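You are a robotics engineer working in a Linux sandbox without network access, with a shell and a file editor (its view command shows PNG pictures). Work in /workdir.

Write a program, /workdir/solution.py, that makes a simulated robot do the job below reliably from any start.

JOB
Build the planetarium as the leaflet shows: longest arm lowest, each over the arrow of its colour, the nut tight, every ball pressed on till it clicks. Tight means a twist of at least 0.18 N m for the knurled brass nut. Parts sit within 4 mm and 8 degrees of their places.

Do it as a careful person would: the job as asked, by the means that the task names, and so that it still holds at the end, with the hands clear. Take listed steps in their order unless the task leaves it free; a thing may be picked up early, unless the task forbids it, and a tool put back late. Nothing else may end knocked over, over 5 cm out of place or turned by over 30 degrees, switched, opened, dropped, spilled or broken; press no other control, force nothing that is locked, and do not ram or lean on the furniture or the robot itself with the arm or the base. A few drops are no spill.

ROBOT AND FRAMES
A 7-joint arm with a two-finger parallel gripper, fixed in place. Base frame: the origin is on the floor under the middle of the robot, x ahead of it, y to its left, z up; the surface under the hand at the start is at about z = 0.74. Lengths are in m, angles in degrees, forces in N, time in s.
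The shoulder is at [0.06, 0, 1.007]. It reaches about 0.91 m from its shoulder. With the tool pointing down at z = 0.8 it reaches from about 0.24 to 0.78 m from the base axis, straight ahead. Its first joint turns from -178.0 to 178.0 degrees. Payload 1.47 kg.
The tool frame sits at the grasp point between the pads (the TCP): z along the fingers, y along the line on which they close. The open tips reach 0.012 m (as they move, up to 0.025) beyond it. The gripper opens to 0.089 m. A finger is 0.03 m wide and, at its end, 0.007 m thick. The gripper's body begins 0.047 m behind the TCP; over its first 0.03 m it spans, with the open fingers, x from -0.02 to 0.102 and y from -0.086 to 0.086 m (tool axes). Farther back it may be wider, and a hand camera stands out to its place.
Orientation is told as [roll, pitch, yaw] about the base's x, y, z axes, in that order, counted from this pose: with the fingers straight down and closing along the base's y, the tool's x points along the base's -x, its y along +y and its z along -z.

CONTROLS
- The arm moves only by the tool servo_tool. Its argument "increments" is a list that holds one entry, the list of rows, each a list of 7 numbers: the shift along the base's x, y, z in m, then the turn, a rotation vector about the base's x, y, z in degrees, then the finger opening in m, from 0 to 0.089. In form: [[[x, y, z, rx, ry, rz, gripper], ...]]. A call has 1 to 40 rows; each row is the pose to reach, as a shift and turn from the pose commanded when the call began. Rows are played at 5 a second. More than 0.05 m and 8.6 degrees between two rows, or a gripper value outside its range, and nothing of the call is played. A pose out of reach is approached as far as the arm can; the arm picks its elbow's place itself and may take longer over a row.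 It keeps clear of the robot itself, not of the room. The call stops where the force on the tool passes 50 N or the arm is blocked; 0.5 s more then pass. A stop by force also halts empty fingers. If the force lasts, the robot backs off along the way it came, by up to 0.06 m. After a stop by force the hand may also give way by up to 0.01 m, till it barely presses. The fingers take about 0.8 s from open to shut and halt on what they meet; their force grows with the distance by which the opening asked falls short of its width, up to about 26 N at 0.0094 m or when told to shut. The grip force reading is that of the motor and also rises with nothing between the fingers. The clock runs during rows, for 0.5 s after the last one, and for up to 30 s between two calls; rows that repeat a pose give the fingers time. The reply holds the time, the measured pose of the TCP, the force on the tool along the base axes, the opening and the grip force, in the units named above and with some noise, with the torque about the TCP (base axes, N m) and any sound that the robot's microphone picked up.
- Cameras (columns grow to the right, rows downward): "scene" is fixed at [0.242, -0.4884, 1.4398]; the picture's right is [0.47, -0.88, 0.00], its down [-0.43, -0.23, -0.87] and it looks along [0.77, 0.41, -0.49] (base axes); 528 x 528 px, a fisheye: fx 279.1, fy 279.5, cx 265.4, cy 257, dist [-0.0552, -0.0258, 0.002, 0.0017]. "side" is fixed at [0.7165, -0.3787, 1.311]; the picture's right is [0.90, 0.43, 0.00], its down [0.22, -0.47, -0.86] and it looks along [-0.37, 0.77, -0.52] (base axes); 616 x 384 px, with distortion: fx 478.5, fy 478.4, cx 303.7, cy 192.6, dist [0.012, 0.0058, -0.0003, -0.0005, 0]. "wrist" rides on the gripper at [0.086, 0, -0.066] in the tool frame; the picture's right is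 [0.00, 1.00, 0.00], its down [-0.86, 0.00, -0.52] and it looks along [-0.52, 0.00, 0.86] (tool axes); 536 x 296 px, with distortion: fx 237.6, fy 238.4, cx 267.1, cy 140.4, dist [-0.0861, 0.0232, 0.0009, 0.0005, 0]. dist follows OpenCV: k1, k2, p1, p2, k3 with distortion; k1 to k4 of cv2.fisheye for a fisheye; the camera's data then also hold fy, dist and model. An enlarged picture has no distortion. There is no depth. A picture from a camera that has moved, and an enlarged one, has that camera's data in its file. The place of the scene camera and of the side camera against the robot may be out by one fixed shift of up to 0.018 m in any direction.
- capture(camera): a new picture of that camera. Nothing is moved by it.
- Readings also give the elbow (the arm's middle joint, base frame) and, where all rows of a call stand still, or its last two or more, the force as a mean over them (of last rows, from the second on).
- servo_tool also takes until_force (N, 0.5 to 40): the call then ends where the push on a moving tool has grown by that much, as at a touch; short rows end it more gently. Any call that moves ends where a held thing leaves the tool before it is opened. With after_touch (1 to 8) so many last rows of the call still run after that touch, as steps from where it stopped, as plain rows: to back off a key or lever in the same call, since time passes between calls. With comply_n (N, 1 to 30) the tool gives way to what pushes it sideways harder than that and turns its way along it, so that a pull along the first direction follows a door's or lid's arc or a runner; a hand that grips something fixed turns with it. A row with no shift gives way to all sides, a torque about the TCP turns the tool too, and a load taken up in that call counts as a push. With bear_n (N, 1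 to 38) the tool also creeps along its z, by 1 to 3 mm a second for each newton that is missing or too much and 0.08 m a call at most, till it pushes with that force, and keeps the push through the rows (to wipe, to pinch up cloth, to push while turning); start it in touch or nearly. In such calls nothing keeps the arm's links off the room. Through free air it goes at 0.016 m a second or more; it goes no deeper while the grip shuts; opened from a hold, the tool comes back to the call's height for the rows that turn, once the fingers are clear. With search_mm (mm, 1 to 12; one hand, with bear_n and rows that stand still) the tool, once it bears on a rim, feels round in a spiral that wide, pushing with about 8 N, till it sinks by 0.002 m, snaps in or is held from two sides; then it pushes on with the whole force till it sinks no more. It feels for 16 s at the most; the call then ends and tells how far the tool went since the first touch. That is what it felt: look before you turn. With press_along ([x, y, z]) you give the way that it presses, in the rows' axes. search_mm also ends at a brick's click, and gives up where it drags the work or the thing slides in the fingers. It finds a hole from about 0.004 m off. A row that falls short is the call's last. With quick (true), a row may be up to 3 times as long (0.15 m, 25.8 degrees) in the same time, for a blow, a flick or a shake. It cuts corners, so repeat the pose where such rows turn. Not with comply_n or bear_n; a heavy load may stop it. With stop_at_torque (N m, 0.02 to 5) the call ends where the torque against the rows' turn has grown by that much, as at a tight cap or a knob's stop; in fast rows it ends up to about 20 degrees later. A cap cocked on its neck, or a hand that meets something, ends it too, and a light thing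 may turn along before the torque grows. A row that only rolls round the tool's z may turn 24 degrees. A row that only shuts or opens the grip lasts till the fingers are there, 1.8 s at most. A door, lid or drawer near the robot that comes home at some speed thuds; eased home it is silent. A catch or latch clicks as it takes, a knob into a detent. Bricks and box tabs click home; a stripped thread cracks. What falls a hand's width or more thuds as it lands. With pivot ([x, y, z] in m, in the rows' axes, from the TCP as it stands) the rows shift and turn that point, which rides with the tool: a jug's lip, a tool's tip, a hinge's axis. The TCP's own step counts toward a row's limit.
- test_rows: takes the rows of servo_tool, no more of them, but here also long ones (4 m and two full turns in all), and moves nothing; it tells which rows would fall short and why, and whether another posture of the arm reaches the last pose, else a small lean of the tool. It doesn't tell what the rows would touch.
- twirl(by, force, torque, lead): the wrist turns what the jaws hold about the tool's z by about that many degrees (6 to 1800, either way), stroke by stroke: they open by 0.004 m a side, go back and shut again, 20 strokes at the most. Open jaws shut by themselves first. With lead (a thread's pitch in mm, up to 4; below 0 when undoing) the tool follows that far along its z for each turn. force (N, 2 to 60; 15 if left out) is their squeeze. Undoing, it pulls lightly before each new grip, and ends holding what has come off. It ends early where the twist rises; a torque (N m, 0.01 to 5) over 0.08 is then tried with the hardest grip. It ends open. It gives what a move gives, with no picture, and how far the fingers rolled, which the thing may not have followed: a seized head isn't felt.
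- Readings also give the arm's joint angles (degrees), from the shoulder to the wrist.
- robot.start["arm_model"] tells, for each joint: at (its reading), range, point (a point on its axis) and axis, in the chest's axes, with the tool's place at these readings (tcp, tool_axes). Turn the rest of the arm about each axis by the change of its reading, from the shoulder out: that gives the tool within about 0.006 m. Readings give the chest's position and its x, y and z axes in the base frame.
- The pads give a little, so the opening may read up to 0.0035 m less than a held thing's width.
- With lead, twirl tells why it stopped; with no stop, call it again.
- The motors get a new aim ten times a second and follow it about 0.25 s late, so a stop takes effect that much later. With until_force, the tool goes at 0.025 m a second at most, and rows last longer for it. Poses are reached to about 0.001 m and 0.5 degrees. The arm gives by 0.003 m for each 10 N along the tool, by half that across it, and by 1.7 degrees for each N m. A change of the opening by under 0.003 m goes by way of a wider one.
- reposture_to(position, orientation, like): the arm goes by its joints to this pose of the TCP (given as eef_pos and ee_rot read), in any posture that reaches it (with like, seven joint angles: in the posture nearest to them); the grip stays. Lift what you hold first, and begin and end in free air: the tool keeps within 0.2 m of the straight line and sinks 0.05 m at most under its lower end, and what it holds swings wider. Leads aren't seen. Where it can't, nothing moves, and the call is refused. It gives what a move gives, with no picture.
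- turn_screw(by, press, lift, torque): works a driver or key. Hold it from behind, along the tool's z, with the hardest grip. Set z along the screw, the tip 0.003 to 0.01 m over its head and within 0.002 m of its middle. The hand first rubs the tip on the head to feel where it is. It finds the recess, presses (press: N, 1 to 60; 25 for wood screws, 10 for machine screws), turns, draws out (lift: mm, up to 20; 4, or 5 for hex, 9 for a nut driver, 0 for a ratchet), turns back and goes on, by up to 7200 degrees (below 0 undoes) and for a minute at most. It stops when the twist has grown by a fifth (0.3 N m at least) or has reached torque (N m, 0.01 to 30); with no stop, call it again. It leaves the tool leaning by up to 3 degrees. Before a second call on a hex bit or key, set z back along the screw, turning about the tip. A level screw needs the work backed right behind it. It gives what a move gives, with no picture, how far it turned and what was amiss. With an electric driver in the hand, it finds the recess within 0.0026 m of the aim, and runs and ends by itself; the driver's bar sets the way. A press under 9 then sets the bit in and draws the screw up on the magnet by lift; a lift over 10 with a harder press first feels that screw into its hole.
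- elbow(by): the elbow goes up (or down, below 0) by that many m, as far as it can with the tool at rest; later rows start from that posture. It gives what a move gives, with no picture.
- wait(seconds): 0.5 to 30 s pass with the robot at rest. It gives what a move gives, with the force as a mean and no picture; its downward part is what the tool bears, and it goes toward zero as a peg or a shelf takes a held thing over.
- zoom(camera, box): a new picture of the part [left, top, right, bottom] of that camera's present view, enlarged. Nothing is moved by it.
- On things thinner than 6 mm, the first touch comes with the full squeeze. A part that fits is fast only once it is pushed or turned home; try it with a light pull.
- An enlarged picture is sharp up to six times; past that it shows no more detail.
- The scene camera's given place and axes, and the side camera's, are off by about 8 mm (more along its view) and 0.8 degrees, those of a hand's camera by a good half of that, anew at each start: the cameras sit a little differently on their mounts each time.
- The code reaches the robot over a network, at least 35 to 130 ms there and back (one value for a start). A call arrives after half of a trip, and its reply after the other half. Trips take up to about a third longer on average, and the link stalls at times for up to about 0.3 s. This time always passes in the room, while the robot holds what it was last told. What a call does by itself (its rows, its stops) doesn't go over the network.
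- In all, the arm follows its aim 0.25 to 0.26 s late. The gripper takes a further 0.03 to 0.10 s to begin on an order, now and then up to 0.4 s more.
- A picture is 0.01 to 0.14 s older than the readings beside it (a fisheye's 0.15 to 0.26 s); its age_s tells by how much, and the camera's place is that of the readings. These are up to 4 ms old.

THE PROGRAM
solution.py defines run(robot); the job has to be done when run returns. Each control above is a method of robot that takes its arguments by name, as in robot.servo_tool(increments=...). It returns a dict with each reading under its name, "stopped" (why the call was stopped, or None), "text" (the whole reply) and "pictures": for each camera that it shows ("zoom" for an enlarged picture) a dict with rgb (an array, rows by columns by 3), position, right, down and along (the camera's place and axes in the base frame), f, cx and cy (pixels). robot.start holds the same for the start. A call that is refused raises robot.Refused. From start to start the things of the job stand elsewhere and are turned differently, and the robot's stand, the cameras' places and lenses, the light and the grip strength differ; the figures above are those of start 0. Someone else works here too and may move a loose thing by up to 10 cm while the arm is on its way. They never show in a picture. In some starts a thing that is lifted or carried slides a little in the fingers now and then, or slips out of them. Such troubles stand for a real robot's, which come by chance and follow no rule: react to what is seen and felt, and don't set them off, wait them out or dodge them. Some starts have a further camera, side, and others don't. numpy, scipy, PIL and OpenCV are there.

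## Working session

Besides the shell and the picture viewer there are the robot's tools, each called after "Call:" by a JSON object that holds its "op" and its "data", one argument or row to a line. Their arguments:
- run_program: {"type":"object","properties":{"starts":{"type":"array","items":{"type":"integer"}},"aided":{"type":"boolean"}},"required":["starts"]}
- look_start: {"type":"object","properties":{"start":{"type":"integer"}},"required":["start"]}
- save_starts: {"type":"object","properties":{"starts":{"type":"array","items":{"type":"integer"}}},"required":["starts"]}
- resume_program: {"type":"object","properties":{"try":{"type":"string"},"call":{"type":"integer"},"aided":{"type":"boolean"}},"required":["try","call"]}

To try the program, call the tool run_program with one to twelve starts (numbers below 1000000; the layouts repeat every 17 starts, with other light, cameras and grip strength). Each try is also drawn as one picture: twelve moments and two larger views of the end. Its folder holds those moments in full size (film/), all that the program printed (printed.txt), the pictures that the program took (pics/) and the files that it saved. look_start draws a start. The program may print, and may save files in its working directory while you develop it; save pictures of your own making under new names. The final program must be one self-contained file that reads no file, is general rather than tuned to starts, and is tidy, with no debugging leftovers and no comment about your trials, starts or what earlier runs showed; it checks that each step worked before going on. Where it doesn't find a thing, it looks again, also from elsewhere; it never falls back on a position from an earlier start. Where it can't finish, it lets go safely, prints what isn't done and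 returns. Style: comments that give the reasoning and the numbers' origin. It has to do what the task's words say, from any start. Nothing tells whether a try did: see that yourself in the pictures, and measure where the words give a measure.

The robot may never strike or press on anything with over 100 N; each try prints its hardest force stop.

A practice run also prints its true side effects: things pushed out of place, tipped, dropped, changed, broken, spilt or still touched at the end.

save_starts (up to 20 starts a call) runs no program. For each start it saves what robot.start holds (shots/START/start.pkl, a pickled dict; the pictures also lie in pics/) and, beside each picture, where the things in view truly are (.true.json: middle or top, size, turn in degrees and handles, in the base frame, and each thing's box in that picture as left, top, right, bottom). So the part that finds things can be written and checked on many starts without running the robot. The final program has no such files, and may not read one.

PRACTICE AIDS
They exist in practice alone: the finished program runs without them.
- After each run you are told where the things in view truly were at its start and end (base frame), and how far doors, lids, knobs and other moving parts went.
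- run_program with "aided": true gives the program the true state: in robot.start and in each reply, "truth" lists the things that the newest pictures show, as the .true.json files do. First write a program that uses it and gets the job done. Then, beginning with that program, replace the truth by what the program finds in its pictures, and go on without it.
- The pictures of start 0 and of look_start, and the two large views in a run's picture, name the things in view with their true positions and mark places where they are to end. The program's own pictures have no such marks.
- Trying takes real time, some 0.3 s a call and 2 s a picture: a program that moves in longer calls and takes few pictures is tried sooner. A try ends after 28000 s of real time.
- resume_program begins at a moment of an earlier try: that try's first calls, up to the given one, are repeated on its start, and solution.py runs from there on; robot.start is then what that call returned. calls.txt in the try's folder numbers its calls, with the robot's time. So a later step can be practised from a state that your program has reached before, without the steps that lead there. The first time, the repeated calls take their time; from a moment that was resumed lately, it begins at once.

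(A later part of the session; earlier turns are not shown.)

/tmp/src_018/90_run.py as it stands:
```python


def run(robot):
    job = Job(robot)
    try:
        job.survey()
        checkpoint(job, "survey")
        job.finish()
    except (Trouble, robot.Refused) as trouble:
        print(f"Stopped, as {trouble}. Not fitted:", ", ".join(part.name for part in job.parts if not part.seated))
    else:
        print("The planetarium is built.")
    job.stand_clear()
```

```bash
cd /workdir; n=$(grep -n "clearance and paths" solution.py | cut -d: -f1); sed -n "421,${n}p" solution.py; tail -20 solution.py
```

```text
    def enter(self, spheres):
        self.beads = np.vstack([self.beads, spheres])

    def spheres(self):
        return self.beads

# ------------------------------------------------------------------ the robot

OPEN, SHUT = 89., 1.
# The hand camera's nominal place in the tool frame (columns: right, down, along).
MOUNT = pose(rot(-31.09 * Y) @ rot(90 * Z), (86.4, 0, -66.3))


def finger_reach(gap):
    """How far the tips lie beyond the TCP: each finger swings on 55 mm links,
    which gives the stated 12 mm when open and 25 mm at most."""
    return np.sqrt(55 ** 2 - (gap / 2 - 9) ** 2) - 30


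def hand_boxes(gap):
    """The hand as boxes (x0, x1, y0, y1, z0, z1) in the tool frame, from the stated
    sizes and from pictures of it. The first four are the fingers."""
    g, tip = gap / 2, finger_reach(gap)
    elbow = 54 + 0.36 * gap
    side = [(-16, 16, g, g + 7, tip - 42, tip), (-10, 10, g + 7, g + 14, tip - 42, tip - 11),
            (-17, 17, min(g, 14), g + 22, -60, tip - 40), (-17, 17, g + 22, g + 36, -70, tip - 52),
            (-10, 10, 40, elbow, -100, tip - 58)]
    boxes = [b for x0, x1, y0, y1, z0, z1 in side
             for b in ((x0, x1, y0, y1, z0, z1), (x0, x1, -y1, -y0, z0, z1))]
    return np.array(boxes + [
        (-22, 31, -53, 53, -77, -47), (-38, 38, -53, 53, -150, -77),     # body
        (-57, -25, -19, 19, -118, -76),                                  # box on its back
        (68, 104, -16, 16, -86, -48),                                    # camera
        (55, 75, -7, 7, -106, -78), (35, 55, -7, 7, -125, -95),          # its stick
        (-48, 48, -55, 55, -290, -150)], float)                          # wrist


class Chain:
    """The arm's kinematics, from robot.start, for many postures at once."""

    def __init__(self, start):
        model = start["arm_model"]
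        chest = pose(np.array(start["chest axes"]).T, 1000 * np.array(start["chest position"]))
        self.points = apply(chest, 1000 * np.array(model["point"]))
        self.axes = unit(np.array(model["axis"]) @ chest[:3, :3].T)
        self.at = np.array(model["at"], float)
        self.tool = chest @ pose(rot(rotvec(np.array(model["tool_axes"]).T)),
                                 1000 * np.array(model["tcp"]))
        self.shoulder = self.points[0]
        # Plans keep 10 degrees off every stop. They also keep the elbow bent and the
        # wrist short of straight, where the joints would have to race.
        self.low, self.high = np.array(model["range"], float).T + [[10], [-10]]
        self.low[3], self.low[5] = 28, 8

    def forward(self, joints):
        """Tool poses, and each joint's point and axis."""
        n = len(joints)
        R, p = np.tile(np.eye(3), (n, 1, 1)), np.zeros((n, 3))
        points, axes = np.empty((n, 7, 3)), np.empty((n, 7, 3))
        turns = rot(((joints - self.at)[..., None] * self.axes).reshape(-1, 3)).reshape(n, 7, 3, 3)
        for j, (point, axis) in enumerate(zip(self.points, self.axes)):
            points[:, j], axes[:, j] = R @ point + p, R @ axis
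            R = R @ turns[:, j]
            p = points[:, j] - R @ point
        T = np.tile(np.eye(4), (n, 1, 1))
        T[:, :3, :3], T[:, :3, 3] = R, p
        return T @ self.tool, points, axes

    def solve(self, goals, near=None):
        """Joint angles for each tool pose, with the elbow as upright as may be,
        and whether the pose is reached."""
        goals = np.asarray(goals).reshape(-1, 4, 4)
        if near is None:
            q = np.tile([0., 10, 0, 100, 0, 70, 0], (len(goals), 1))
            q[:, 0] = bearing(goals[:, :3, 3] - 250 * goals[:, :3, 2] - self.shoulder)
            upright = np.array([swing(T[:3, 2], -Z) @ T[:3, 0] for T in goals])
            q[:, 6] = wrap(q[:, 0] - bearing(upright))
        else:
            q = np.broadcast_to(near, (len(goals), 7))
        q = np.clip(q, self.low, self.high)
        for step in range(24):
            T, points, axes = self.forward(q)
            # 4 mm count as much as one degree.
            miss = np.hstack([(goals[:, :3, 3] - T[:, :3, 3]) / 4,
                              rotvec(goals[:, :3, :3] @ T[:, :3, :3].transpose(0, 2, 1))])
            J = np.concatenate([np.cross(axes, T[:, None, :3, 3] - points) * np.pi / 720, axes], 2)
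            slope = (J @ miss[..., None])[..., 0]
            pull = 3e-3 if step < 17 else 0
            slope[:, 2] -= pull * q[:, 2]
            held = ((q <= self.low) & (slope < 0)) | ((q >= self.high) & (slope > 0))
            damping = 2e-3 + 1e4 * held + pull * (np.arange(7) == 2)
            H = J @ J.transpose(0, 2, 1) + damping[:, :, None] * np.eye(7)
            change = np.linalg.solve(H, slope[..., None])[..., 0]
            change /= np.maximum(1, np.abs(change).max(1, keepdims=True) / 20)
            q = np.clip(q + change, self.low, self.high)
        return q, norm(miss) < 0.15

    @staticmethod
    def strain(joints):
        """0 for an easy posture; grows with a swung elbow, a stretched arm or a flat wrist."""
        q = np.atleast_2d(joints)
        return (np.abs(q[:, 2]) / 40 + np.maximum(0, 45 - q[:, 3]) / 20
                + np.maximum(0, 25 - q[:, 5]) / 15 + np.maximum(0, np.abs(q[:, 6]) - 140) / 40
                + np.maximum(0, q[:, 3] - 160) / 15)


class Hand:
    """The robot's controls, in absolute poses."""

    def __init__(self, robot):
        self.robot = robot
        self.chain = Chain(robot.start)
        self.heard = ""
        self.note(robot.start)
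        self.aim = self.pose.copy()     # what the robot takes to be the commanded pose
        self.opening = OPEN

    def note(self, reply):
        turn = Rotation.from_euler("xyz", reply["ee_rot"], degrees=True).as_matrix()
        self.pose = pose(turn @ pointing_down(0), 1000 * np.array(reply["eef_pos"]))
        self.joints = np.array(reply["joint angles"], float)
        self.gap = 1000 * reply["finger_gap"]
        self.force = np.array(reply.get("mean force", reply["force"]), float)
        self.stopped = reply["stopped"] or ""
        self.text = reply["text"]
        self.heard += self.text.partition("heard:")[2].partition("\n")[0]

    def heard_snap(self):
        return "snap" in self.heard or "click" in self.heard

    def rows(self, poses):
        rows, last = [], np.zeros(3)
        for T in poses:
            turn = rotvec(T[:3, :3] @ self.aim[:3, :3].T)
            # A path that is only tested may go on past half a turn.
            last = turn if norm(turn - last) < 180 else turn - 360 * unit(turn)
            rows.append([*((T - self.aim)[:3, 3] / 1000).tolist(), *last.tolist(), float(self.opening / 1000)])
        return [rows]

    def play(self, poses, opening=None, rest=1, **options):
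        """Go through the poses, five a second. False if the robot stopped short."""
        if opening is not None:
            self.opening = float(np.clip(opening, 0, OPEN))
        poses = list(poses) + [poses[-1]] * rest
        while poses:
            # A row is a turn from the call's start, so a call stays well under half a turn.
            far = [i for i, T in enumerate(poses) if apart(self.aim, T)[1] > 165]
            count = min([40] + far)
            now, poses = poses[:count], poses[count:]
            self.note(self.robot.servo_tool(increments=self.rows(now), **options))
            short = self.stopped or "out of reach" in self.text
            if short or "bear_n" in options:
                self.aim = self.pose.copy()
                return not short
            self.aim = now[-1].copy()
        return True

    def line(self, goal, step=20., opening=None, rest=1, **options):
        """A straight move, step mm a row."""
        distance, angle = apart(self.aim, goal)
        n = max(1, int(np.ceil(max(distance / step, angle / 7))))
        poses = [between(self.aim, goal, (i + 1) / n) for i in range(n)]
        return self.play(poses, opening, rest, **options)

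    def reposture(self, goal, joints, stride):
        """Go by the joints, in parts in which none turns by more than the stride,
        nor the first by more than 70 degrees, as the robot allows 0.2 m off the chord."""
        swivel = np.abs(joints - self.joints)
        count = int(max(swivel[0] / 70, swivel.max() / stride)) + 1
        postures = np.linspace(self.joints, joints, count + 1)[1:]
        for T, like in zip([*self.chain.forward(postures)[0][:-1], goal], postures):
            angles = Rotation.from_matrix(T[:3, :3] @ pointing_down(0)).as_euler("xyz", degrees=True)
            try:
                self.note(self.robot.reposture_to(position=(T[:3, 3] / 1000).tolist(),
                                                  orientation=angles.tolist(), like=like.tolist()))
            except self.robot.Refused:
                return False
            log("  reposture", self.joints, np.abs(like - self.joints).max())
            self.aim = self.pose.copy() if self.stopped else T.copy()
            if self.stopped:
                return False
        return True

    def grip(self, opening):
        return self.play([self.aim], opening, rest=2)

    def twirl(self, **how):
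        self.note(self.robot.twirl(**how))
        self.aim, self.opening = self.pose.copy(), self.gap

    def settle(self, goal, within, tries=6):
        """The joints stick and slip by some 0.5 mm at the tool, so close in on the
        goal by its reading; within is the sideways error that will do."""
        for _ in range(tries):
            miss = goal[:3, 3] - self.pose[:3, 3]
            distance, angle = apart(self.pose, goal)
            if norm(miss[:2]) < within and distance < within + 0.8 and angle < 0.5:
                return True
            self.trim(0.7)
            self.line(goal, 5)
        return False

    def trim(self, share):
        """At rest in free air, a steady gap between aim and reading is an error of the aim."""
        self.aim = between(self.aim, self.pose, share)

    def wait(self, seconds=0.5):
        self.note(self.robot.wait(seconds=seconds))

    def reaches(self, poses):
        """The robot's own verdict on a path."""
        picks = np.unique(np.linspace(0, len(poses) - 1, min(len(poses), 12)).round().astype(int))
        try:
            reply = self.robot.test_rows(increments=self.rows([poses[i] for i in picks]))
        except self.robot.Refused:
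            return True
        return "would fall short" not in reply["text"]


# ------------------------------------------------------------------ clearance and paths
                if name == 'test_rows': s._peek = item; return dict(text='', stopped=None)
                if name != 'zoom' and nm == 'zoom': log('replay: no', name, 'here'); s._peek = item; return s._last
                log('replay: skipping', nm, 'for', name)
                if isinstance(d, dict) and 'eef_pos' in d: s._last = d
            _DEV['n'] = n
            if isinstance(d, str): raise s.Refused(d)
            if 'eef_pos' in d: s._last = d; _DEV['clock'] = d['clock']
            return d
        return call
_plain_run = run
def run(robot):
    _DEV['out'] = open('out.txt', 'w')
    if RESUME: _DEV['n'] = int(_os.path.basename(RESUME).split('_')[1])
    p = _Proxy(robot)
    try:
        if RESUME: resume(load_state(RESUME, p))
        else: _plain_run(p)
    except Exception:
        log(_tb.format_exc()); print(_tb.format_exc()[-700:])
    log('end; real', _time.time() - _DEV['t0'])
```

```bash
cd /workdir; cat build.py; cat src/90_run.py; grep -n "log(\|checkpoint(\|keep(" src/*.py | grep -v "^\S*\s*\(log\|checkpoint\|keep\)(" ; grep -n -B1 "^\s*\(log\|checkpoint\|keep\)(" src/*.py | grep -A1 ":$" | cut -c1-150
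```

```text
#!/usr/bin/env python3
"""build.py [final] [resume=state.pkl] [tail=file.py]"""
import glob,sys,ast,re
opt=dict((a.split('=')+[1])[:2] for a in sys.argv[1:])
src=''.join(open(f).read() for f in sorted(glob.glob('/workdir/src/*.py')))
if 'final' in opt:
    lines=src.split('\n'); drop=set()
    for n in ast.walk(ast.parse(src)):
        if isinstance(n,ast.Expr) and isinstance(n.value,ast.Call) and getattr(n.value.func,'id','') in('log','checkpoint','keep'):
            drop|=set(range(n.lineno-1,n.end_lineno))
    src='\n'.join(l for i,l in enumerate(lines) if i not in drop)
    src=re.sub(r'\n{4,}','\n\n\n',src).rstrip()+'\n'
else:
    r=sorted(glob.glob('/workdir/runs/'+opt['resume']))[0] if 'resume' in opt else None
    src+='\nRESUME=%r\n'%r+'def resume(job): job.finish()\n'
    if 'tail' in opt: src+=open(opt['tail']).read()
    src+=open('/workdir/dev/harness.py').read()
    open('/workdir/dev/sol.py','w').write(src)
    if r: print(r)
compile(src,'solution.py','exec')
if 'offline' not in opt: open('/workdir/solution.py','w').write(src)


def run(robot):
    job = Job(robot)
    try:
        job.survey()
        checkpoint(job, "survey")
        job.clear_site()
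        checkpoint(job, "cleared")
        job.finish()
    except (Trouble, robot.Refused) as trouble:
        print(f"Stopped, as {trouble}. Not fitted:", ", ".join(part.name for part in job.parts if not part.seated))
    else:
        print("The planetarium is built.")
    job.stand_clear()
src/40_camera.py:109:        image = cv2.GaussianBlur(np.log(self.rgb + np.float32(8)), (0, 0), blur)
src/45_map.py:8:    return np.stack([100 * rgb[..., 0] / total, 100 * rgb[..., 2] / total, 8 * np.log(total)], -1)
src/50_survey.py:12:    light = np.log(rgb.max(-1) + np.float32(10))
src/50_survey.py:129:        ratios = np.log(wanted / seen).reshape(-1, 3)
src/30_room.py-145-        if into is None:
src/30_room.py:146:            log("no way into", goal[:3, 3])
--
src/30_room.py-148-        if out or into:
src/30_room.py:149:            log("  ways", [T[:3, 3] - hand.aim[:3, 3] for T in out or []], [T[:3, 3] - goal[:3, 3] for T in into])
--
src/30_room.py-160-        if not ok[0]:
src/30_room.py:161:            log("no IK for", goal[:3, 3])
```

```bash
cd /workdir; cat src/40_camera.py src/45_map.py | grep -v "^\s*\(log\|checkpoint\|keep\)("
```

```text
# ------------------------------------------------------------------ the hand camera

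class View:
    """An undistorted picture, with the hand's state when it was taken."""

    def __init__(self, camera, picture):
        self.source = camera
        self.rgb = np.ascontiguousarray(picture["rgb"])
        self.height, self.width = self.rgb.shape[:2]
        self.f, self.centre = picture["f"], np.array([picture["cx"], picture["cy"]])
        axes = rot(rotvec(np.array([picture[k] for k in ("right", "down", "along")]).T))
        self.told = pose(axes, 1000 * np.array(picture["position"])) @ inverse(MOUNT)
        self.gap = camera.hand.gap

    @property
    def tool(self):
        bias = self.source.bias
        return pose(rot(-bias[3:]) @ self.told[:3, :3], self.told[:3, 3] - bias[:3])

    @property
    def eye(self):
        return self.tool @ self.source.mount

    def project(self, points):
        """Pixels of points given in the camera's frame."""
        return self.centre + self.f * points[..., :2] / np.maximum(points[..., 2:], 5)

    def pixels(self, points):
        return self.project(apply(inverse(self.eye), points))

    def inside(self, pixels, margin=0):
        return ((pixels >= margin) & (pixels <= (self.width - 1 - margin, self.height - 1 - margin))).all(-1)

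    def on_plane(self, pixels, height):
        eye = self.eye
        rays = np.concatenate([(pixels - self.centre) / self.f, np.ones_like(pixels[..., :1])], -1) @ eye[:3, :3].T
        return eye[:3, 3] + rays * ((height - eye[2, 3]) / np.minimum(rays[..., 2], -0.05))[..., None]

    def depths(self, things=(), grow=1.5):
        """For each pixel, how near the fingers or any of the things come in front of the camera."""
        seen = inverse(self.eye)
        bodies = [apply(inverse(self.source.mount), corners(*box)) for box in hand_boxes(self.gap)[:6]]
        for thing in things:
            C = seen @ thing.pose if thing.grip is None else inverse(self.source.mount) @ thing.grip
            bodies += [apply(C, solid) for solid in thing.cover(inverse(C)[:3, 3])]
        depth = np.full((self.height, self.width), 1e4, np.float32)
        for body in sorted(bodies, key=lambda b: -b[:, 2].min()):
            near, pixels = body[:, 2].min(), self.project(body)
            if body[:, 2].max() > 10 and (pixels.max(0) > 0).all() and (pixels.min(0) < (self.width, self.height)).all():
                hull = cv2.convexHull(pixels.round().astype(np.int32))
                cv2.fillConvexPoly(depth, hull, float(near))
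                width = 2 * grow * self.f / max(body[:, 2].mean(), 60)
                cv2.polylines(depth, [hull], True, float(near), max(1, int(width)))
        return depth

    def outline(self, part, C):
        """Points on the edges that the part shows when its pose in the camera's frame is C,
        and the outward normal of each in the picture."""
        union = np.zeros((self.height, self.width), np.uint8)
        loops = []
        for solid in part.solids(inverse(C)[:3, 3]):
            if apply(C, solid)[:, 2].min() < 10:
                continue
            pixels = self.project(apply(C, solid))
            hull = cv2.convexHull(pixels.astype(np.float32), returnPoints=False)[:, 0]
            cv2.fillConvexPoly(union, (16 * pixels[hull]).round().astype(np.int32), 1, shift=4)
            loops.append((solid[hull], True))
        points, normals = [np.empty((0, 3))], [np.empty((0, 2))]
        for loop, silhouette in loops + [(mark, False) for mark in part.marks]:
            pixels = self.project(apply(C, loop))
            sides = np.roll(pixels, -1, 0) - pixels
            along = np.concatenate([[0], np.cumsum(norm(sides))])
            at = np.arange(1, min(along[-1], 2e4), 3.)
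            side = np.searchsorted(along, at) - 1
            share = ((at - along[side]) / norm(sides[side]))[:, None]
            p = loop[side] * (1 - share) + np.roll(loop, -1, 0)[side] * share
            n = unit(sides[side])[:, ::-1] * (1, -1)
            uv = self.project(apply(C, p))
            n *= np.sign(((uv - pixels.mean(0)) * n).sum(1))[:, None]
            keep = self.inside(uv, 5)
            if silhouette:
                keep &= sample(union, uv + 2.5 * n, cv2.INTER_NEAREST) == 0
            elif len(loop) < 8:         # corners blur
                keep &= np.minimum(at - along[side], along[side + 1] - at) > 3
            points.append(p[keep])
            normals.append(n[keep])
        return np.vstack(points), np.vstack(normals)

    def nearest_edge(self, pixels, normals, reach):
        """How far along each normal the best edge lies, and its contrast. A change of hue
        counts more than one of brightness, which shadows make too."""
        steps = np.arange(-reach - 2, reach + 2.1, 0.5)
        grid = pixels[:, None] + steps[:, None] * normals[:, None]
        across = normals[:, None, ::-1] * (1, -1)
        image = self.rgb.astype(np.float32)
        profile = sum(sample(image, grid + k * across) for k in (-1, 0, 1)) / 3
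        change, level = profile[:, 5:] - profile[:, :-5], (profile[:, 5:] + profile[:, :-5]) / 2
        shade = (change * unit(level + 8)).sum(-1)
        contrast = np.sqrt(6 * (change ** 2).sum(-1) - 5 * shade ** 2 + 1e-9) / np.sqrt(norm(level) + 30)
        middles = (steps[5:] + steps[:-5]) / 2
        best = (contrast * (1 - 0.3 * (middles / reach) ** 2))[:, 1:-1].argmax(1) + 1
        a, b, c = (contrast[np.arange(len(best)), best + k] for k in (-1, 0, 1))
        offset = middles[best] + 0.25 * np.clip((a - c) / np.minimum(a - 2 * b + c, -1e-6), -2, 2)
        return offset, b * ((b >= a * 0.97) & (b >= c * 0.97))

    def gradients(self, blur):
        """The squares xx, xy and yy of the picture's relative change per pixel, hue counting most."""
        image = cv2.GaussianBlur(np.log(self.rgb + np.float32(8)), (0, 0), blur)
        gy, gx = np.gradient(2.5 * image - 1.5 * image.mean(-1, keepdims=True), axis=(0, 1))
        return np.stack([(gx * gx).mean(-1), (gx * gy).mean(-1), (gy * gy).mean(-1)], -1)

    def plan(self, image, corner, shape, scale, height):
        """The picture, or an image of its size, redrawn as a map of a level plane
        (columns along x, rows along y, scale mm a pixel)."""
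        seen = inverse(self.eye)
        K = np.array([[self.f, 0, self.centre[0]], [0, self.f, self.centre[1]], [0, 0, 1]])
        H = K @ np.column_stack([scale * seen[:3, :2], apply(seen, (*corner[:2], height))])
        return cv2.warpPerspective(image, H, shape[::-1], flags=cv2.INTER_LINEAR | cv2.WARP_INVERSE_MAP)


def sample(image, pixels, how=cv2.INTER_LINEAR):
    """The image's values at any array of pixel positions."""
    flat = np.asarray(pixels, np.float32).reshape(-1, 2)
    grid = np.resize(flat, (len(flat) // 1000 + 1, 1000, 2)) if len(flat) else np.zeros((1, 1, 2), np.float32)
    values = cv2.remap(image, grid, None, how, borderMode=cv2.BORDER_REPLICATE)
    return values.reshape(-1, *image.shape[2:])[:len(flat)].reshape(pixels.shape[:-1] + image.shape[2:])


def edge_strength(gradients, pixels, normals, faint):
    """0 to 1 for how clearly an edge with that normal runs through each pixel."""
    (nx, ny), (xx, xy, yy) = np.moveaxis(normals, -1, 0), np.moveaxis(sample(gradients, pixels), -1, 0)
    across = xx * nx * nx + 2 * xy * nx * ny + yy * ny * ny
    return across / (across + 5 * (xx + yy - across) + faint ** 2)


def snap(part, T, view, reach):
    """The pose, shifted on the level by up to reach mm (an arm's end swings by half that),
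    at which the part's outline lies best on the edges in a view."""
    points, normals = view.outline(part, inverse(view.eye) @ T)
    if len(points) < 8:
        return T
    thin = len(points) // 120 + 1
    gradients = view.gradients(max(0.8, 0.7 * view.f / norm(T[:3, 3] - view.eye[:3, 3])))
    shifts = np.pad(grid(reach, 1.).reshape(-1, 2), ((0, 0), (0, 1)))
    best = (-1, T)
    for turn in np.degrees(np.linspace(-1, 1, 7) * reach / 2 / part.length) if isinstance(part, Arm) else [0]:
        turned = pose(rot(turn * Z) @ T[:3, :3], T[:3, 3])
        pixels = view.pixels(apply(turned, points[::thin]) + shifts[:, None])
        score = edge_strength(gradients, pixels, normals[::thin], 0.03).mean(1) - 0.05 * norm(shifts) / reach
        if score.max() > best[0]:
            best = score.max(), shifted(turned, shifts[score.argmax()])
    return best[1]


def match_edges(part, views, placed, sigma, slack, others=()):
    """Fit a part's edges to pictures. placed(x, view) gives the part's pose in the camera's
    frame for the unknowns x, which are expected within sigma; slack is how many mm the
    edges may be out at first. Returns x and the share of the edges that was found."""
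    sigma = np.asarray(sigma, float)
    x = np.zeros(len(sigma))
    depths = [view.depths(others) for view in views]
    share = 0.
    for narrowing in (1, 0.7, 0.45, 0.3, 0.15, 0, 0):
        slopes, misses, weights, scales = [], [], [], []
        for view, depth in zip(views, depths):
            C = placed(x, view)
            points, normals = view.outline(part, C)
            seen = apply(C, points)
            clear = sample(depth, view.project(seen), cv2.INTER_NEAREST) > seen[:, 2] + 3
            if clear.sum() < 8:
                continue
            points, normals, pixels = points[clear], normals[clear], view.project(seen[clear])
            zoom = view.f / seen[clear, 2].mean()
            reach = max(2.5, part.roughness * zoom, narrowing * slack * zoom)
            offset, contrast = view.nearest_edge(pixels, normals, round(2 * reach) / 2)
            slopes.append(np.column_stack([((view.project(apply(placed(x + 0.01 * e, view), points)) - pixels)
                                            * normals).sum(1) / 0.01 for e in np.eye(len(x))]))
            misses.append(offset)
            weights.append(np.clip(contrast / 1.5 - 0.3, 0, 1))
            scales.append(np.full(len(offset), reach / 4))
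        if not slopes:
            return x, 0.
        J, miss, weight, scale = map(np.concatenate, (slopes, misses, weights, scales))
        step = np.zeros(len(x))
        for k in (3, 2, 1.4, 1, 1):
            # Neighbouring points err together: about ten count as one independent reading.
            w = 0.1 * weight / (scale ** 2 + ((miss - J @ step) / k) ** 2)
            step = np.linalg.solve(J.T @ (w[:, None] * J) + np.diag(sigma ** -2), J.T @ (w * miss) - x / sigma ** 2)
        x = x + step
        share = np.mean((weight > 0.3) & (np.abs(miss - J @ step) < 2 * scale))
    return x, share


def nudged(T, x, axes=np.eye(3)):
    """The pose shifted by x[:3] and turned about its origin by x[3:], both in the given axes."""
    return pose(rot(axes @ x[3:6]) @ T[:3, :3], T[:3, 3] + axes @ x[:3])


def fit(part, T, views, sigma, slack, others=(), axes=np.eye(3)):
    """Refine the pose of a part that stands still while the views are taken."""
    seen = {view: inverse(view.eye) for view in views}
    x, share = match_edges(part, views, lambda x, view: seen[view] @ nudged(T, x, axes), sigma, slack, others)
    return nudged(T, x, axes), share


def fit_in_hand(part, grip, view, sigma, slack, axes):
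    """Refine the pose of the held part in the tool frame."""
    seen = inverse(view.source.mount)
    x, share = match_edges(part, [view], lambda x, view: seen @ nudged(grip, x, axes), sigma, slack)
    return nudged(grip, x, axes), share


def directions(spacing, about=Z, within=180):
    """Evenly spread directions, about spacing degrees apart, in a cone."""
    share = (1 - np.cos(np.radians(within))) / 2
    k = np.arange(int(41253 * share / spacing ** 2)) + 0.5
    z = 1 - 2 * share * k / len(k)
    return (heading(137.508 * k) * np.sqrt(1 - z ** 2)[:, None] + z[:, None] * Z) @ swing(Z, about).T


def stub_evidence(ball, view, centre, ways, others=()):
    """For each way in which a ball's stub might point (in the camera's frame, like the centre):
    the mm of its outline that show as edges in the view, less those that should and don't."""
    zoom = view.f / centre[2]
    gradients = view.gradients(max(0.8, 0.3 * zoom))
    depths, eye = view.depths(others), unit(-centre)
    evidence = []
    for way in np.array_split(ways[:, None], len(ways) // 1500 + 1):
        aside = unit(np.cross(way, eye + 1e-6))
        nearer, facing = np.cross(aside, way), way @ eye
        pieces = []     # points from the centre, their stretch of outline, whether the stub itself shows them
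        for radius, out, side in ball.rims:
            n = int(3 * radius + 8)
            cos, sin = heading(np.arange(n) * 360 / n).T[:2, :, None]
            # Of a face that is turned away, the near half of the rim shows, and nothing of the hole.
            shown = (side * facing > 0.3 * (radius < 3)) | ((sin.T > 0) & (radius > 3))
            pieces.append((out * way + radius * (cos * aside + sin * nearer),
                           (cos * nearer - sin * aside) * 2 * np.pi * radius / n, shown))
        for side in (5, -5):
            points = (ball.depth - np.arange(0.5, 4)[:, None]) * way + side * aside
            pieces.append((points, way + 0 * points, np.ones(points.shape[:2], bool)))
        points, stretch, shown = (np.concatenate(part, 1) for part in zip(*pieces))
        # The ball hides what is behind it, and its own limb proves nothing.
        sight = unit(centre + points)
        off_limb = norm(np.cross(centre, sight)) - ball.radius
        shown &= (off_limb > 0.7) | ((off_limb < -0.7) & ((points * sight).sum(-1) < 0))
        pixels = view.project(centre + points)
        shown &= view.inside(pixels, 2) & (sample(depths, pixels, cv2.INTER_NEAREST) > centre[2] + points[..., 2])
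        tangent = (view.project(centre + points + stretch) - pixels) / zoom
        strength = edge_strength(gradients, pixels, unit(tangent)[..., ::-1] * (1, -1), 0.17 / zoom)
        evidence.append((shown * norm(tangent) * (strength - 0.4)).sum(1))
    return np.concatenate(evidence)


class Camera:
    def __init__(self, hand):
        self.hand = hand
        self.lens = {k: v for k, v in hand.robot.start["pictures"]["wrist"].items() if k != "rgb"}
        self.size = np.array(hand.robot.start["pictures"]["wrist"]["rgb"].shape[1::-1])
        self.mount, self.balance = MOUNT, np.ones(3)
        self.biases, self.bias = [], np.zeros(6)

    def take(self, box=None):
        box = (0, 0, *self.size) if box is None else box
        reply = self.hand.robot.zoom(camera="wrist", box=[int(b) for b in box])
        view = View(self, reply["pictures"]["zoom"])
        # A picture's stated place is finer and fresher than the last move's reading,
        # but lies off it by a constant, which is averaged out here.
        T = self.hand.pose
        self.biases.append([*(view.told - T)[:3, 3], *rotvec(view.told[:3, :3] @ T[:3, :3].T)])
        self.bias = np.median(self.biases, 0)
        return view

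    def raw_pixels(self, points, tool):
        """Where points lie in the camera's own, distorted picture."""
        seen = apply(inverse(tool @ self.mount), points)
        flat = np.clip(seen[..., :2] / np.maximum(seen[..., 2:], 5), -1.5, 1.5)
        r2, lens = (flat ** 2).sum(-1, keepdims=True), self.lens
        flat *= 1 + lens["dist"][0] * r2 + lens["dist"][1] * r2 ** 2
        return flat * lens["f"] + (lens["cx"], lens["cy"])

    def frame(self, points, margin):
        """An enlarged picture that holds the points, with a margin in mm round them."""
        points = np.atleast_2d(points)
        pixels = self.raw_pixels(points, self.hand.pose)
        distance = norm(points - apply(self.hand.pose, self.mount[:3, 3])).min()
        low, high = pixels.min(0), pixels.max(0)
        # Enlarging more than six times shows nothing more.
        half = self.size / 2 * np.clip(((high - low + 2 * margin * self.lens["f"] / distance) / self.size).max(), 1 / 6, 1)
        middle = np.clip((low + high) / 2, half, self.size - half)
        return self.take(np.concatenate([middle - half, middle + half]).round())

    def viewpoint(self, target, distance, yaw, lean, up=10, right=0):
        """The tool pose that has the target so many degrees off the picture's middle."""
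        R = pointing_down(yaw, lean)
        ray = self.mount[:3, :3] @ unit(np.array([np.tan(np.radians(right)), -np.tan(np.radians(up)), 1]))
        return pose(R, target - R @ (self.mount[:3, 3] + distance * ray))


# ------------------------------------------------------------------ maps of the table

def tone(rgb, balance=1.):
    """Hue and, as a third value, brightness on a scale where like steps are alike in weight."""
    rgb = np.asarray(rgb, np.float32) * np.float32(balance) + 4
    total = rgb.sum(-1)
    return np.stack([100 * rgb[..., 0] / total, 100 * rgb[..., 2] / total, 8 * np.log(total)], -1)


def shares(hue):
    return np.array([hue[0], 100 - hue[0] - hue[1], hue[1]])


def likeness(tones, hue, spread=1.):
    """0 to 1 for how well tones match a hue or a range of hues. Sheen pales a colour,
    so more is allowed that way."""
    ends = np.float32(hue).reshape(-1, 2)
    span, away = ends[-1] - ends[0], ends.mean(0) - np.float32(PAPER) + 1e-3
    off, along = tones[..., :2] - ends[0], unit(away)
    if span.any():
        off -= np.clip(off @ span / (span @ span), 0, 1)[..., None] * span
    paler = off @ along / float(1.7 + 0.17 * norm(away))
    aside = off @ (along[::-1] * np.float32((1, -1))) / float(1.5 + 0.05 * norm(away))
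    return np.exp(-(paler ** 2 + aside ** 2) / (2 * spread ** 2))


def distinct(a, b):
    """0 to 1 for how clearly two tones differ."""
    square = ((a - b) ** 2).sum(-1)
    return square / (square + 9)


def grid(radius, scale):
    span = np.arange(-int(radius / scale), int(radius / scale) + 1) * scale
    return np.stack(np.meshgrid(span, span), -1).astype(np.float32)


def slid(image, step):
    """The image that holds, at each pixel, the value found one step (columns, rows) away."""
    return cv2.warpAffine(image, np.column_stack([np.eye(2), step]), image.shape[1::-1],
                          flags=cv2.INTER_LINEAR | cv2.WARP_INVERSE_MAP)


def peaks(score, spacing, count):
    """(column, row) of the highest local maxima."""
    rows, columns = np.nonzero((score > 0) & (score >= cv2.dilate(score, np.ones((spacing, spacing), np.uint8))))
    best = np.argsort(-score[rows, columns])[:count]
    return np.column_stack([columns[best], rows[best]])


class Map:
    """Views merged into one picture from above, true to scale at the height where
    hubs and small balls lie."""

    def __init__(self, views, height, low, high, hiding=(), scale=1.5):
        self.views, self.contrasts = views, None
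        self.corner, self.scale, self.height = np.array(low[:2], float), scale, height
        shape = tuple(int(n) for n in (np.subtract(high, low)[1::-1] / scale))
        total, weights = np.zeros(shape + (3,), np.float32), np.zeros(shape, np.float32)
        for view in views:
            # Each view counts most in its middle, and not at all where the table is hidden.
            clear = np.pad(view.depths(hiding) > 1e3, 1).astype(np.uint8)
            weight = (cv2.distanceTransform(clear, cv2.DIST_L2, 3)[1:-1, 1:-1] / 100) ** 3
            shrink = scale * view.f / (view.eye[2, 3] - height)
            rgb = cv2.GaussianBlur(view.rgb, (0, 0), shrink / 2.5) if shrink > 1.5 else view.rgb
            weight = view.plan(weight, self.corner, shape, scale, height)
            total += weight[..., None] * view.plan(rgb, self.corner, shape, scale, height)
            weights += weight
        self.known = weights > 1e-4
        total /= np.maximum(weights, 1e-4)[..., None]
        self.tones = tone(cv2.GaussianBlur(total, (0, 0), 0.7), views[0].source.balance)
        # The wood's hue shifts with its sheen, so it is taken from the map itself.
        self.wood = np.median(np.vstack([self.tones[(likeness(self.tones, WOOD, 1.5) > 0.3) & self.known, :2], WOOD]), 0)

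    def pixels(self, points):
        return (np.asarray(points)[..., :2] - self.corner) / self.scale

    def places(self, pixels, z=0.):
        xy = self.corner + self.scale * np.asarray(pixels, float)
        return np.concatenate([xy, np.full(xy.shape[:-1] + (1,), z)], -1)

    def witnesses(self, place):
        """The views that show a place on the map, the most squarely first."""
        point = np.array([*place[:2], self.height])
        margin = {view: np.minimum(view.pixels(point), (view.width, view.height) - view.pixels(point)).min()
                  for view in self.views}
        return sorted((view for view in self.views if margin[view] > 12), key=margin.get, reverse=True)

    def patches(self, mask, closing, opening, least):
        """Outlines of the large regions of a mask, in mm; closing and opening in mm, least in mm^2."""
        mask = (mask & self.known).astype(np.uint8)
        for how, size in ((cv2.MORPH_OPEN, 4), (cv2.MORPH_CLOSE, closing), (cv2.MORPH_OPEN, opening)):
            mask = cv2.morphologyEx(mask, how, (norm(grid(size / 2, self.scale)) <= size / 2).astype(np.uint8))
        outlines = [self.places(c[:, 0])[:, :2].astype(np.float32)
                    for c in cv2.findContours(mask, cv2.RETR_EXTERNAL, cv2.CHAIN_APPROX_SIMPLE)[0]]
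        return sorted((c for c in outlines if cv2.contourArea(c) > least), key=cv2.contourArea, reverse=True)

    def rectangle(self, inside, outside, half, open_side=False, allowed=lambda middles, yaw: True):
        """Of the allowed poses of a rectangle, the one that best has the one mask in it and the other
        round it (but for its +y side, if that is open), and the mean agreement, up to 1."""
        coarse = 6.
        inside, outside = (cv2.resize(np.float32(mask & self.known), None, None, *[self.scale / coarse] * 2, cv2.INTER_AREA)
                           for mask in (inside, outside))
        middles = self.places((np.dstack(np.indices(inside.shape)[::-1]) + 0.5) * coarse / self.scale - 0.5)
        offsets = grid(norm(half) + 30, coarse)
        best = (0, None)
        for yaw in range(0, 360 if open_side else 180, 3):
            local = offsets @ rot(yaw * Z)[:2, :2].astype(np.float32)
            depth = (half - np.abs(local)).min(-1)
            within = ((depth > 0) & (depth < 50)).astype(np.float32)
            band = ((depth <= 0) & (depth > -20) & ~(open_side & (local[..., 1] > half[1]))).astype(np.float32)
            score = (cv2.filter2D(inside - outside / 2, -1, within / within.sum(), borderType=cv2.BORDER_CONSTANT)
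                     + cv2.filter2D(outside - inside / 2, -1, band / band.sum(), borderType=cv2.BORDER_CONSTANT)) / 2
            _, value, _, (column, row) = cv2.minMaxLoc(score * allowed(middles, yaw))
            if value > best[0]:
                best = value, pose(rot(yaw * Z), middles[row, column])
        return best[::-1]

    def region(self, polygon):
        mask = np.zeros(self.known.shape, np.uint8)
        return cv2.fillPoly(mask, [self.pixels(polygon).round().astype(np.int32)], 1) > 0

    def edges(self):
        """For six directions, how clearly the tone changes over 4 mm that way."""
        if self.contrasts is None:
            steps = 2.2 / self.scale * heading(np.arange(0, 180, 30))[:, :2]
            self.contrasts = [distinct(slid(self.tones, step), slid(self.tones, -step)) for step in steps]
        return self.contrasts

    def footprint(self, spheres, margin):
        mask = np.zeros(self.known.shape, np.uint8)
        for (column, row), radius in zip(self.pixels(spheres).round().astype(int), spheres[:, 3]):
            cv2.circle(mask, (int(column), int(row)), int((radius + margin) / self.scale), 1, -1)
        return mask > 0

    def discs(self, part, ground, allowed, count):
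        """The likeliest places of a round thing of the part's hue and size, with their scores.
        ground masks what such a thing may stand on, allowed where its middle may be."""
        radius = part.top[0]
        if isinstance(part, Ball):      # seen aslant and from nearer, a ball covers more of the map
            radius *= 1.03 + radius / 400
        hole = part.hole + 1 if part.hole else 0
        distance = norm(grid(radius, self.scale))
        kernel = ((distance >= hole) & (distance <= 0.85 * radius)).astype(np.float32)
        match = cv2.filter2D(likeness(self.tones, part.hue, 1.1), -1, kernel / kernel.sum())
        steps = (radius / self.scale * heading(np.arange(0, 360, 30))[:, :2]).round()
        rim = sum(slid(self.edges()[k % 6], step) for k, step in enumerate(steps)) / 12
        score = rim * np.sqrt(np.maximum(match, 0)) * allowed
        found = []
        for column, row in peaks(score, int(radius / self.scale) | 1, 6 * count):
            place = self.places((column, row))
            inner = sample(self.tones, self.pixels(place + circle((hole + 1.4 * radius) / 2.2, n=16)))
            round_about = self.pixels(place + circle(radius + 6, n=16))
            stands_out = distinct(inner[:, None], sample(self.tones, round_about)).mean()
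            standing = sample(ground.astype(np.float32), round_about).mean()
            found.append((score[row, column] * match[row, column] ** 0.5 * stands_out * min(1, 0.1 + 1.4 * standing), place))
        found.sort(key=lambda entry: -entry[0])
        return [entry for entry in found[:count] if entry[0] > max(0.04, 0.3 * found[0][0])]

    def beam(self, arm, hub):
        """The direction in which a beam of the arm's hue and length leaves a hub, and how clear it is."""
        yaws = np.arange(0, 360, 1.5)
        middle = hub + np.arange(18, arm.length, 3.)[:, None, None] * heading(yaws)
        on, left, right = (sample(self.tones, self.pixels(middle + d * heading(yaws + 90))) for d in (0, 9, -9))
        score = (likeness(on, arm.hue, 1.6) ** 0.5 * np.minimum(distinct(on, left), distinct(on, right))).mean(0)
        score = ndimage.gaussian_filter1d(score, 1, mode="wrap")
        return yaws[score.argmax()], score.max()
```

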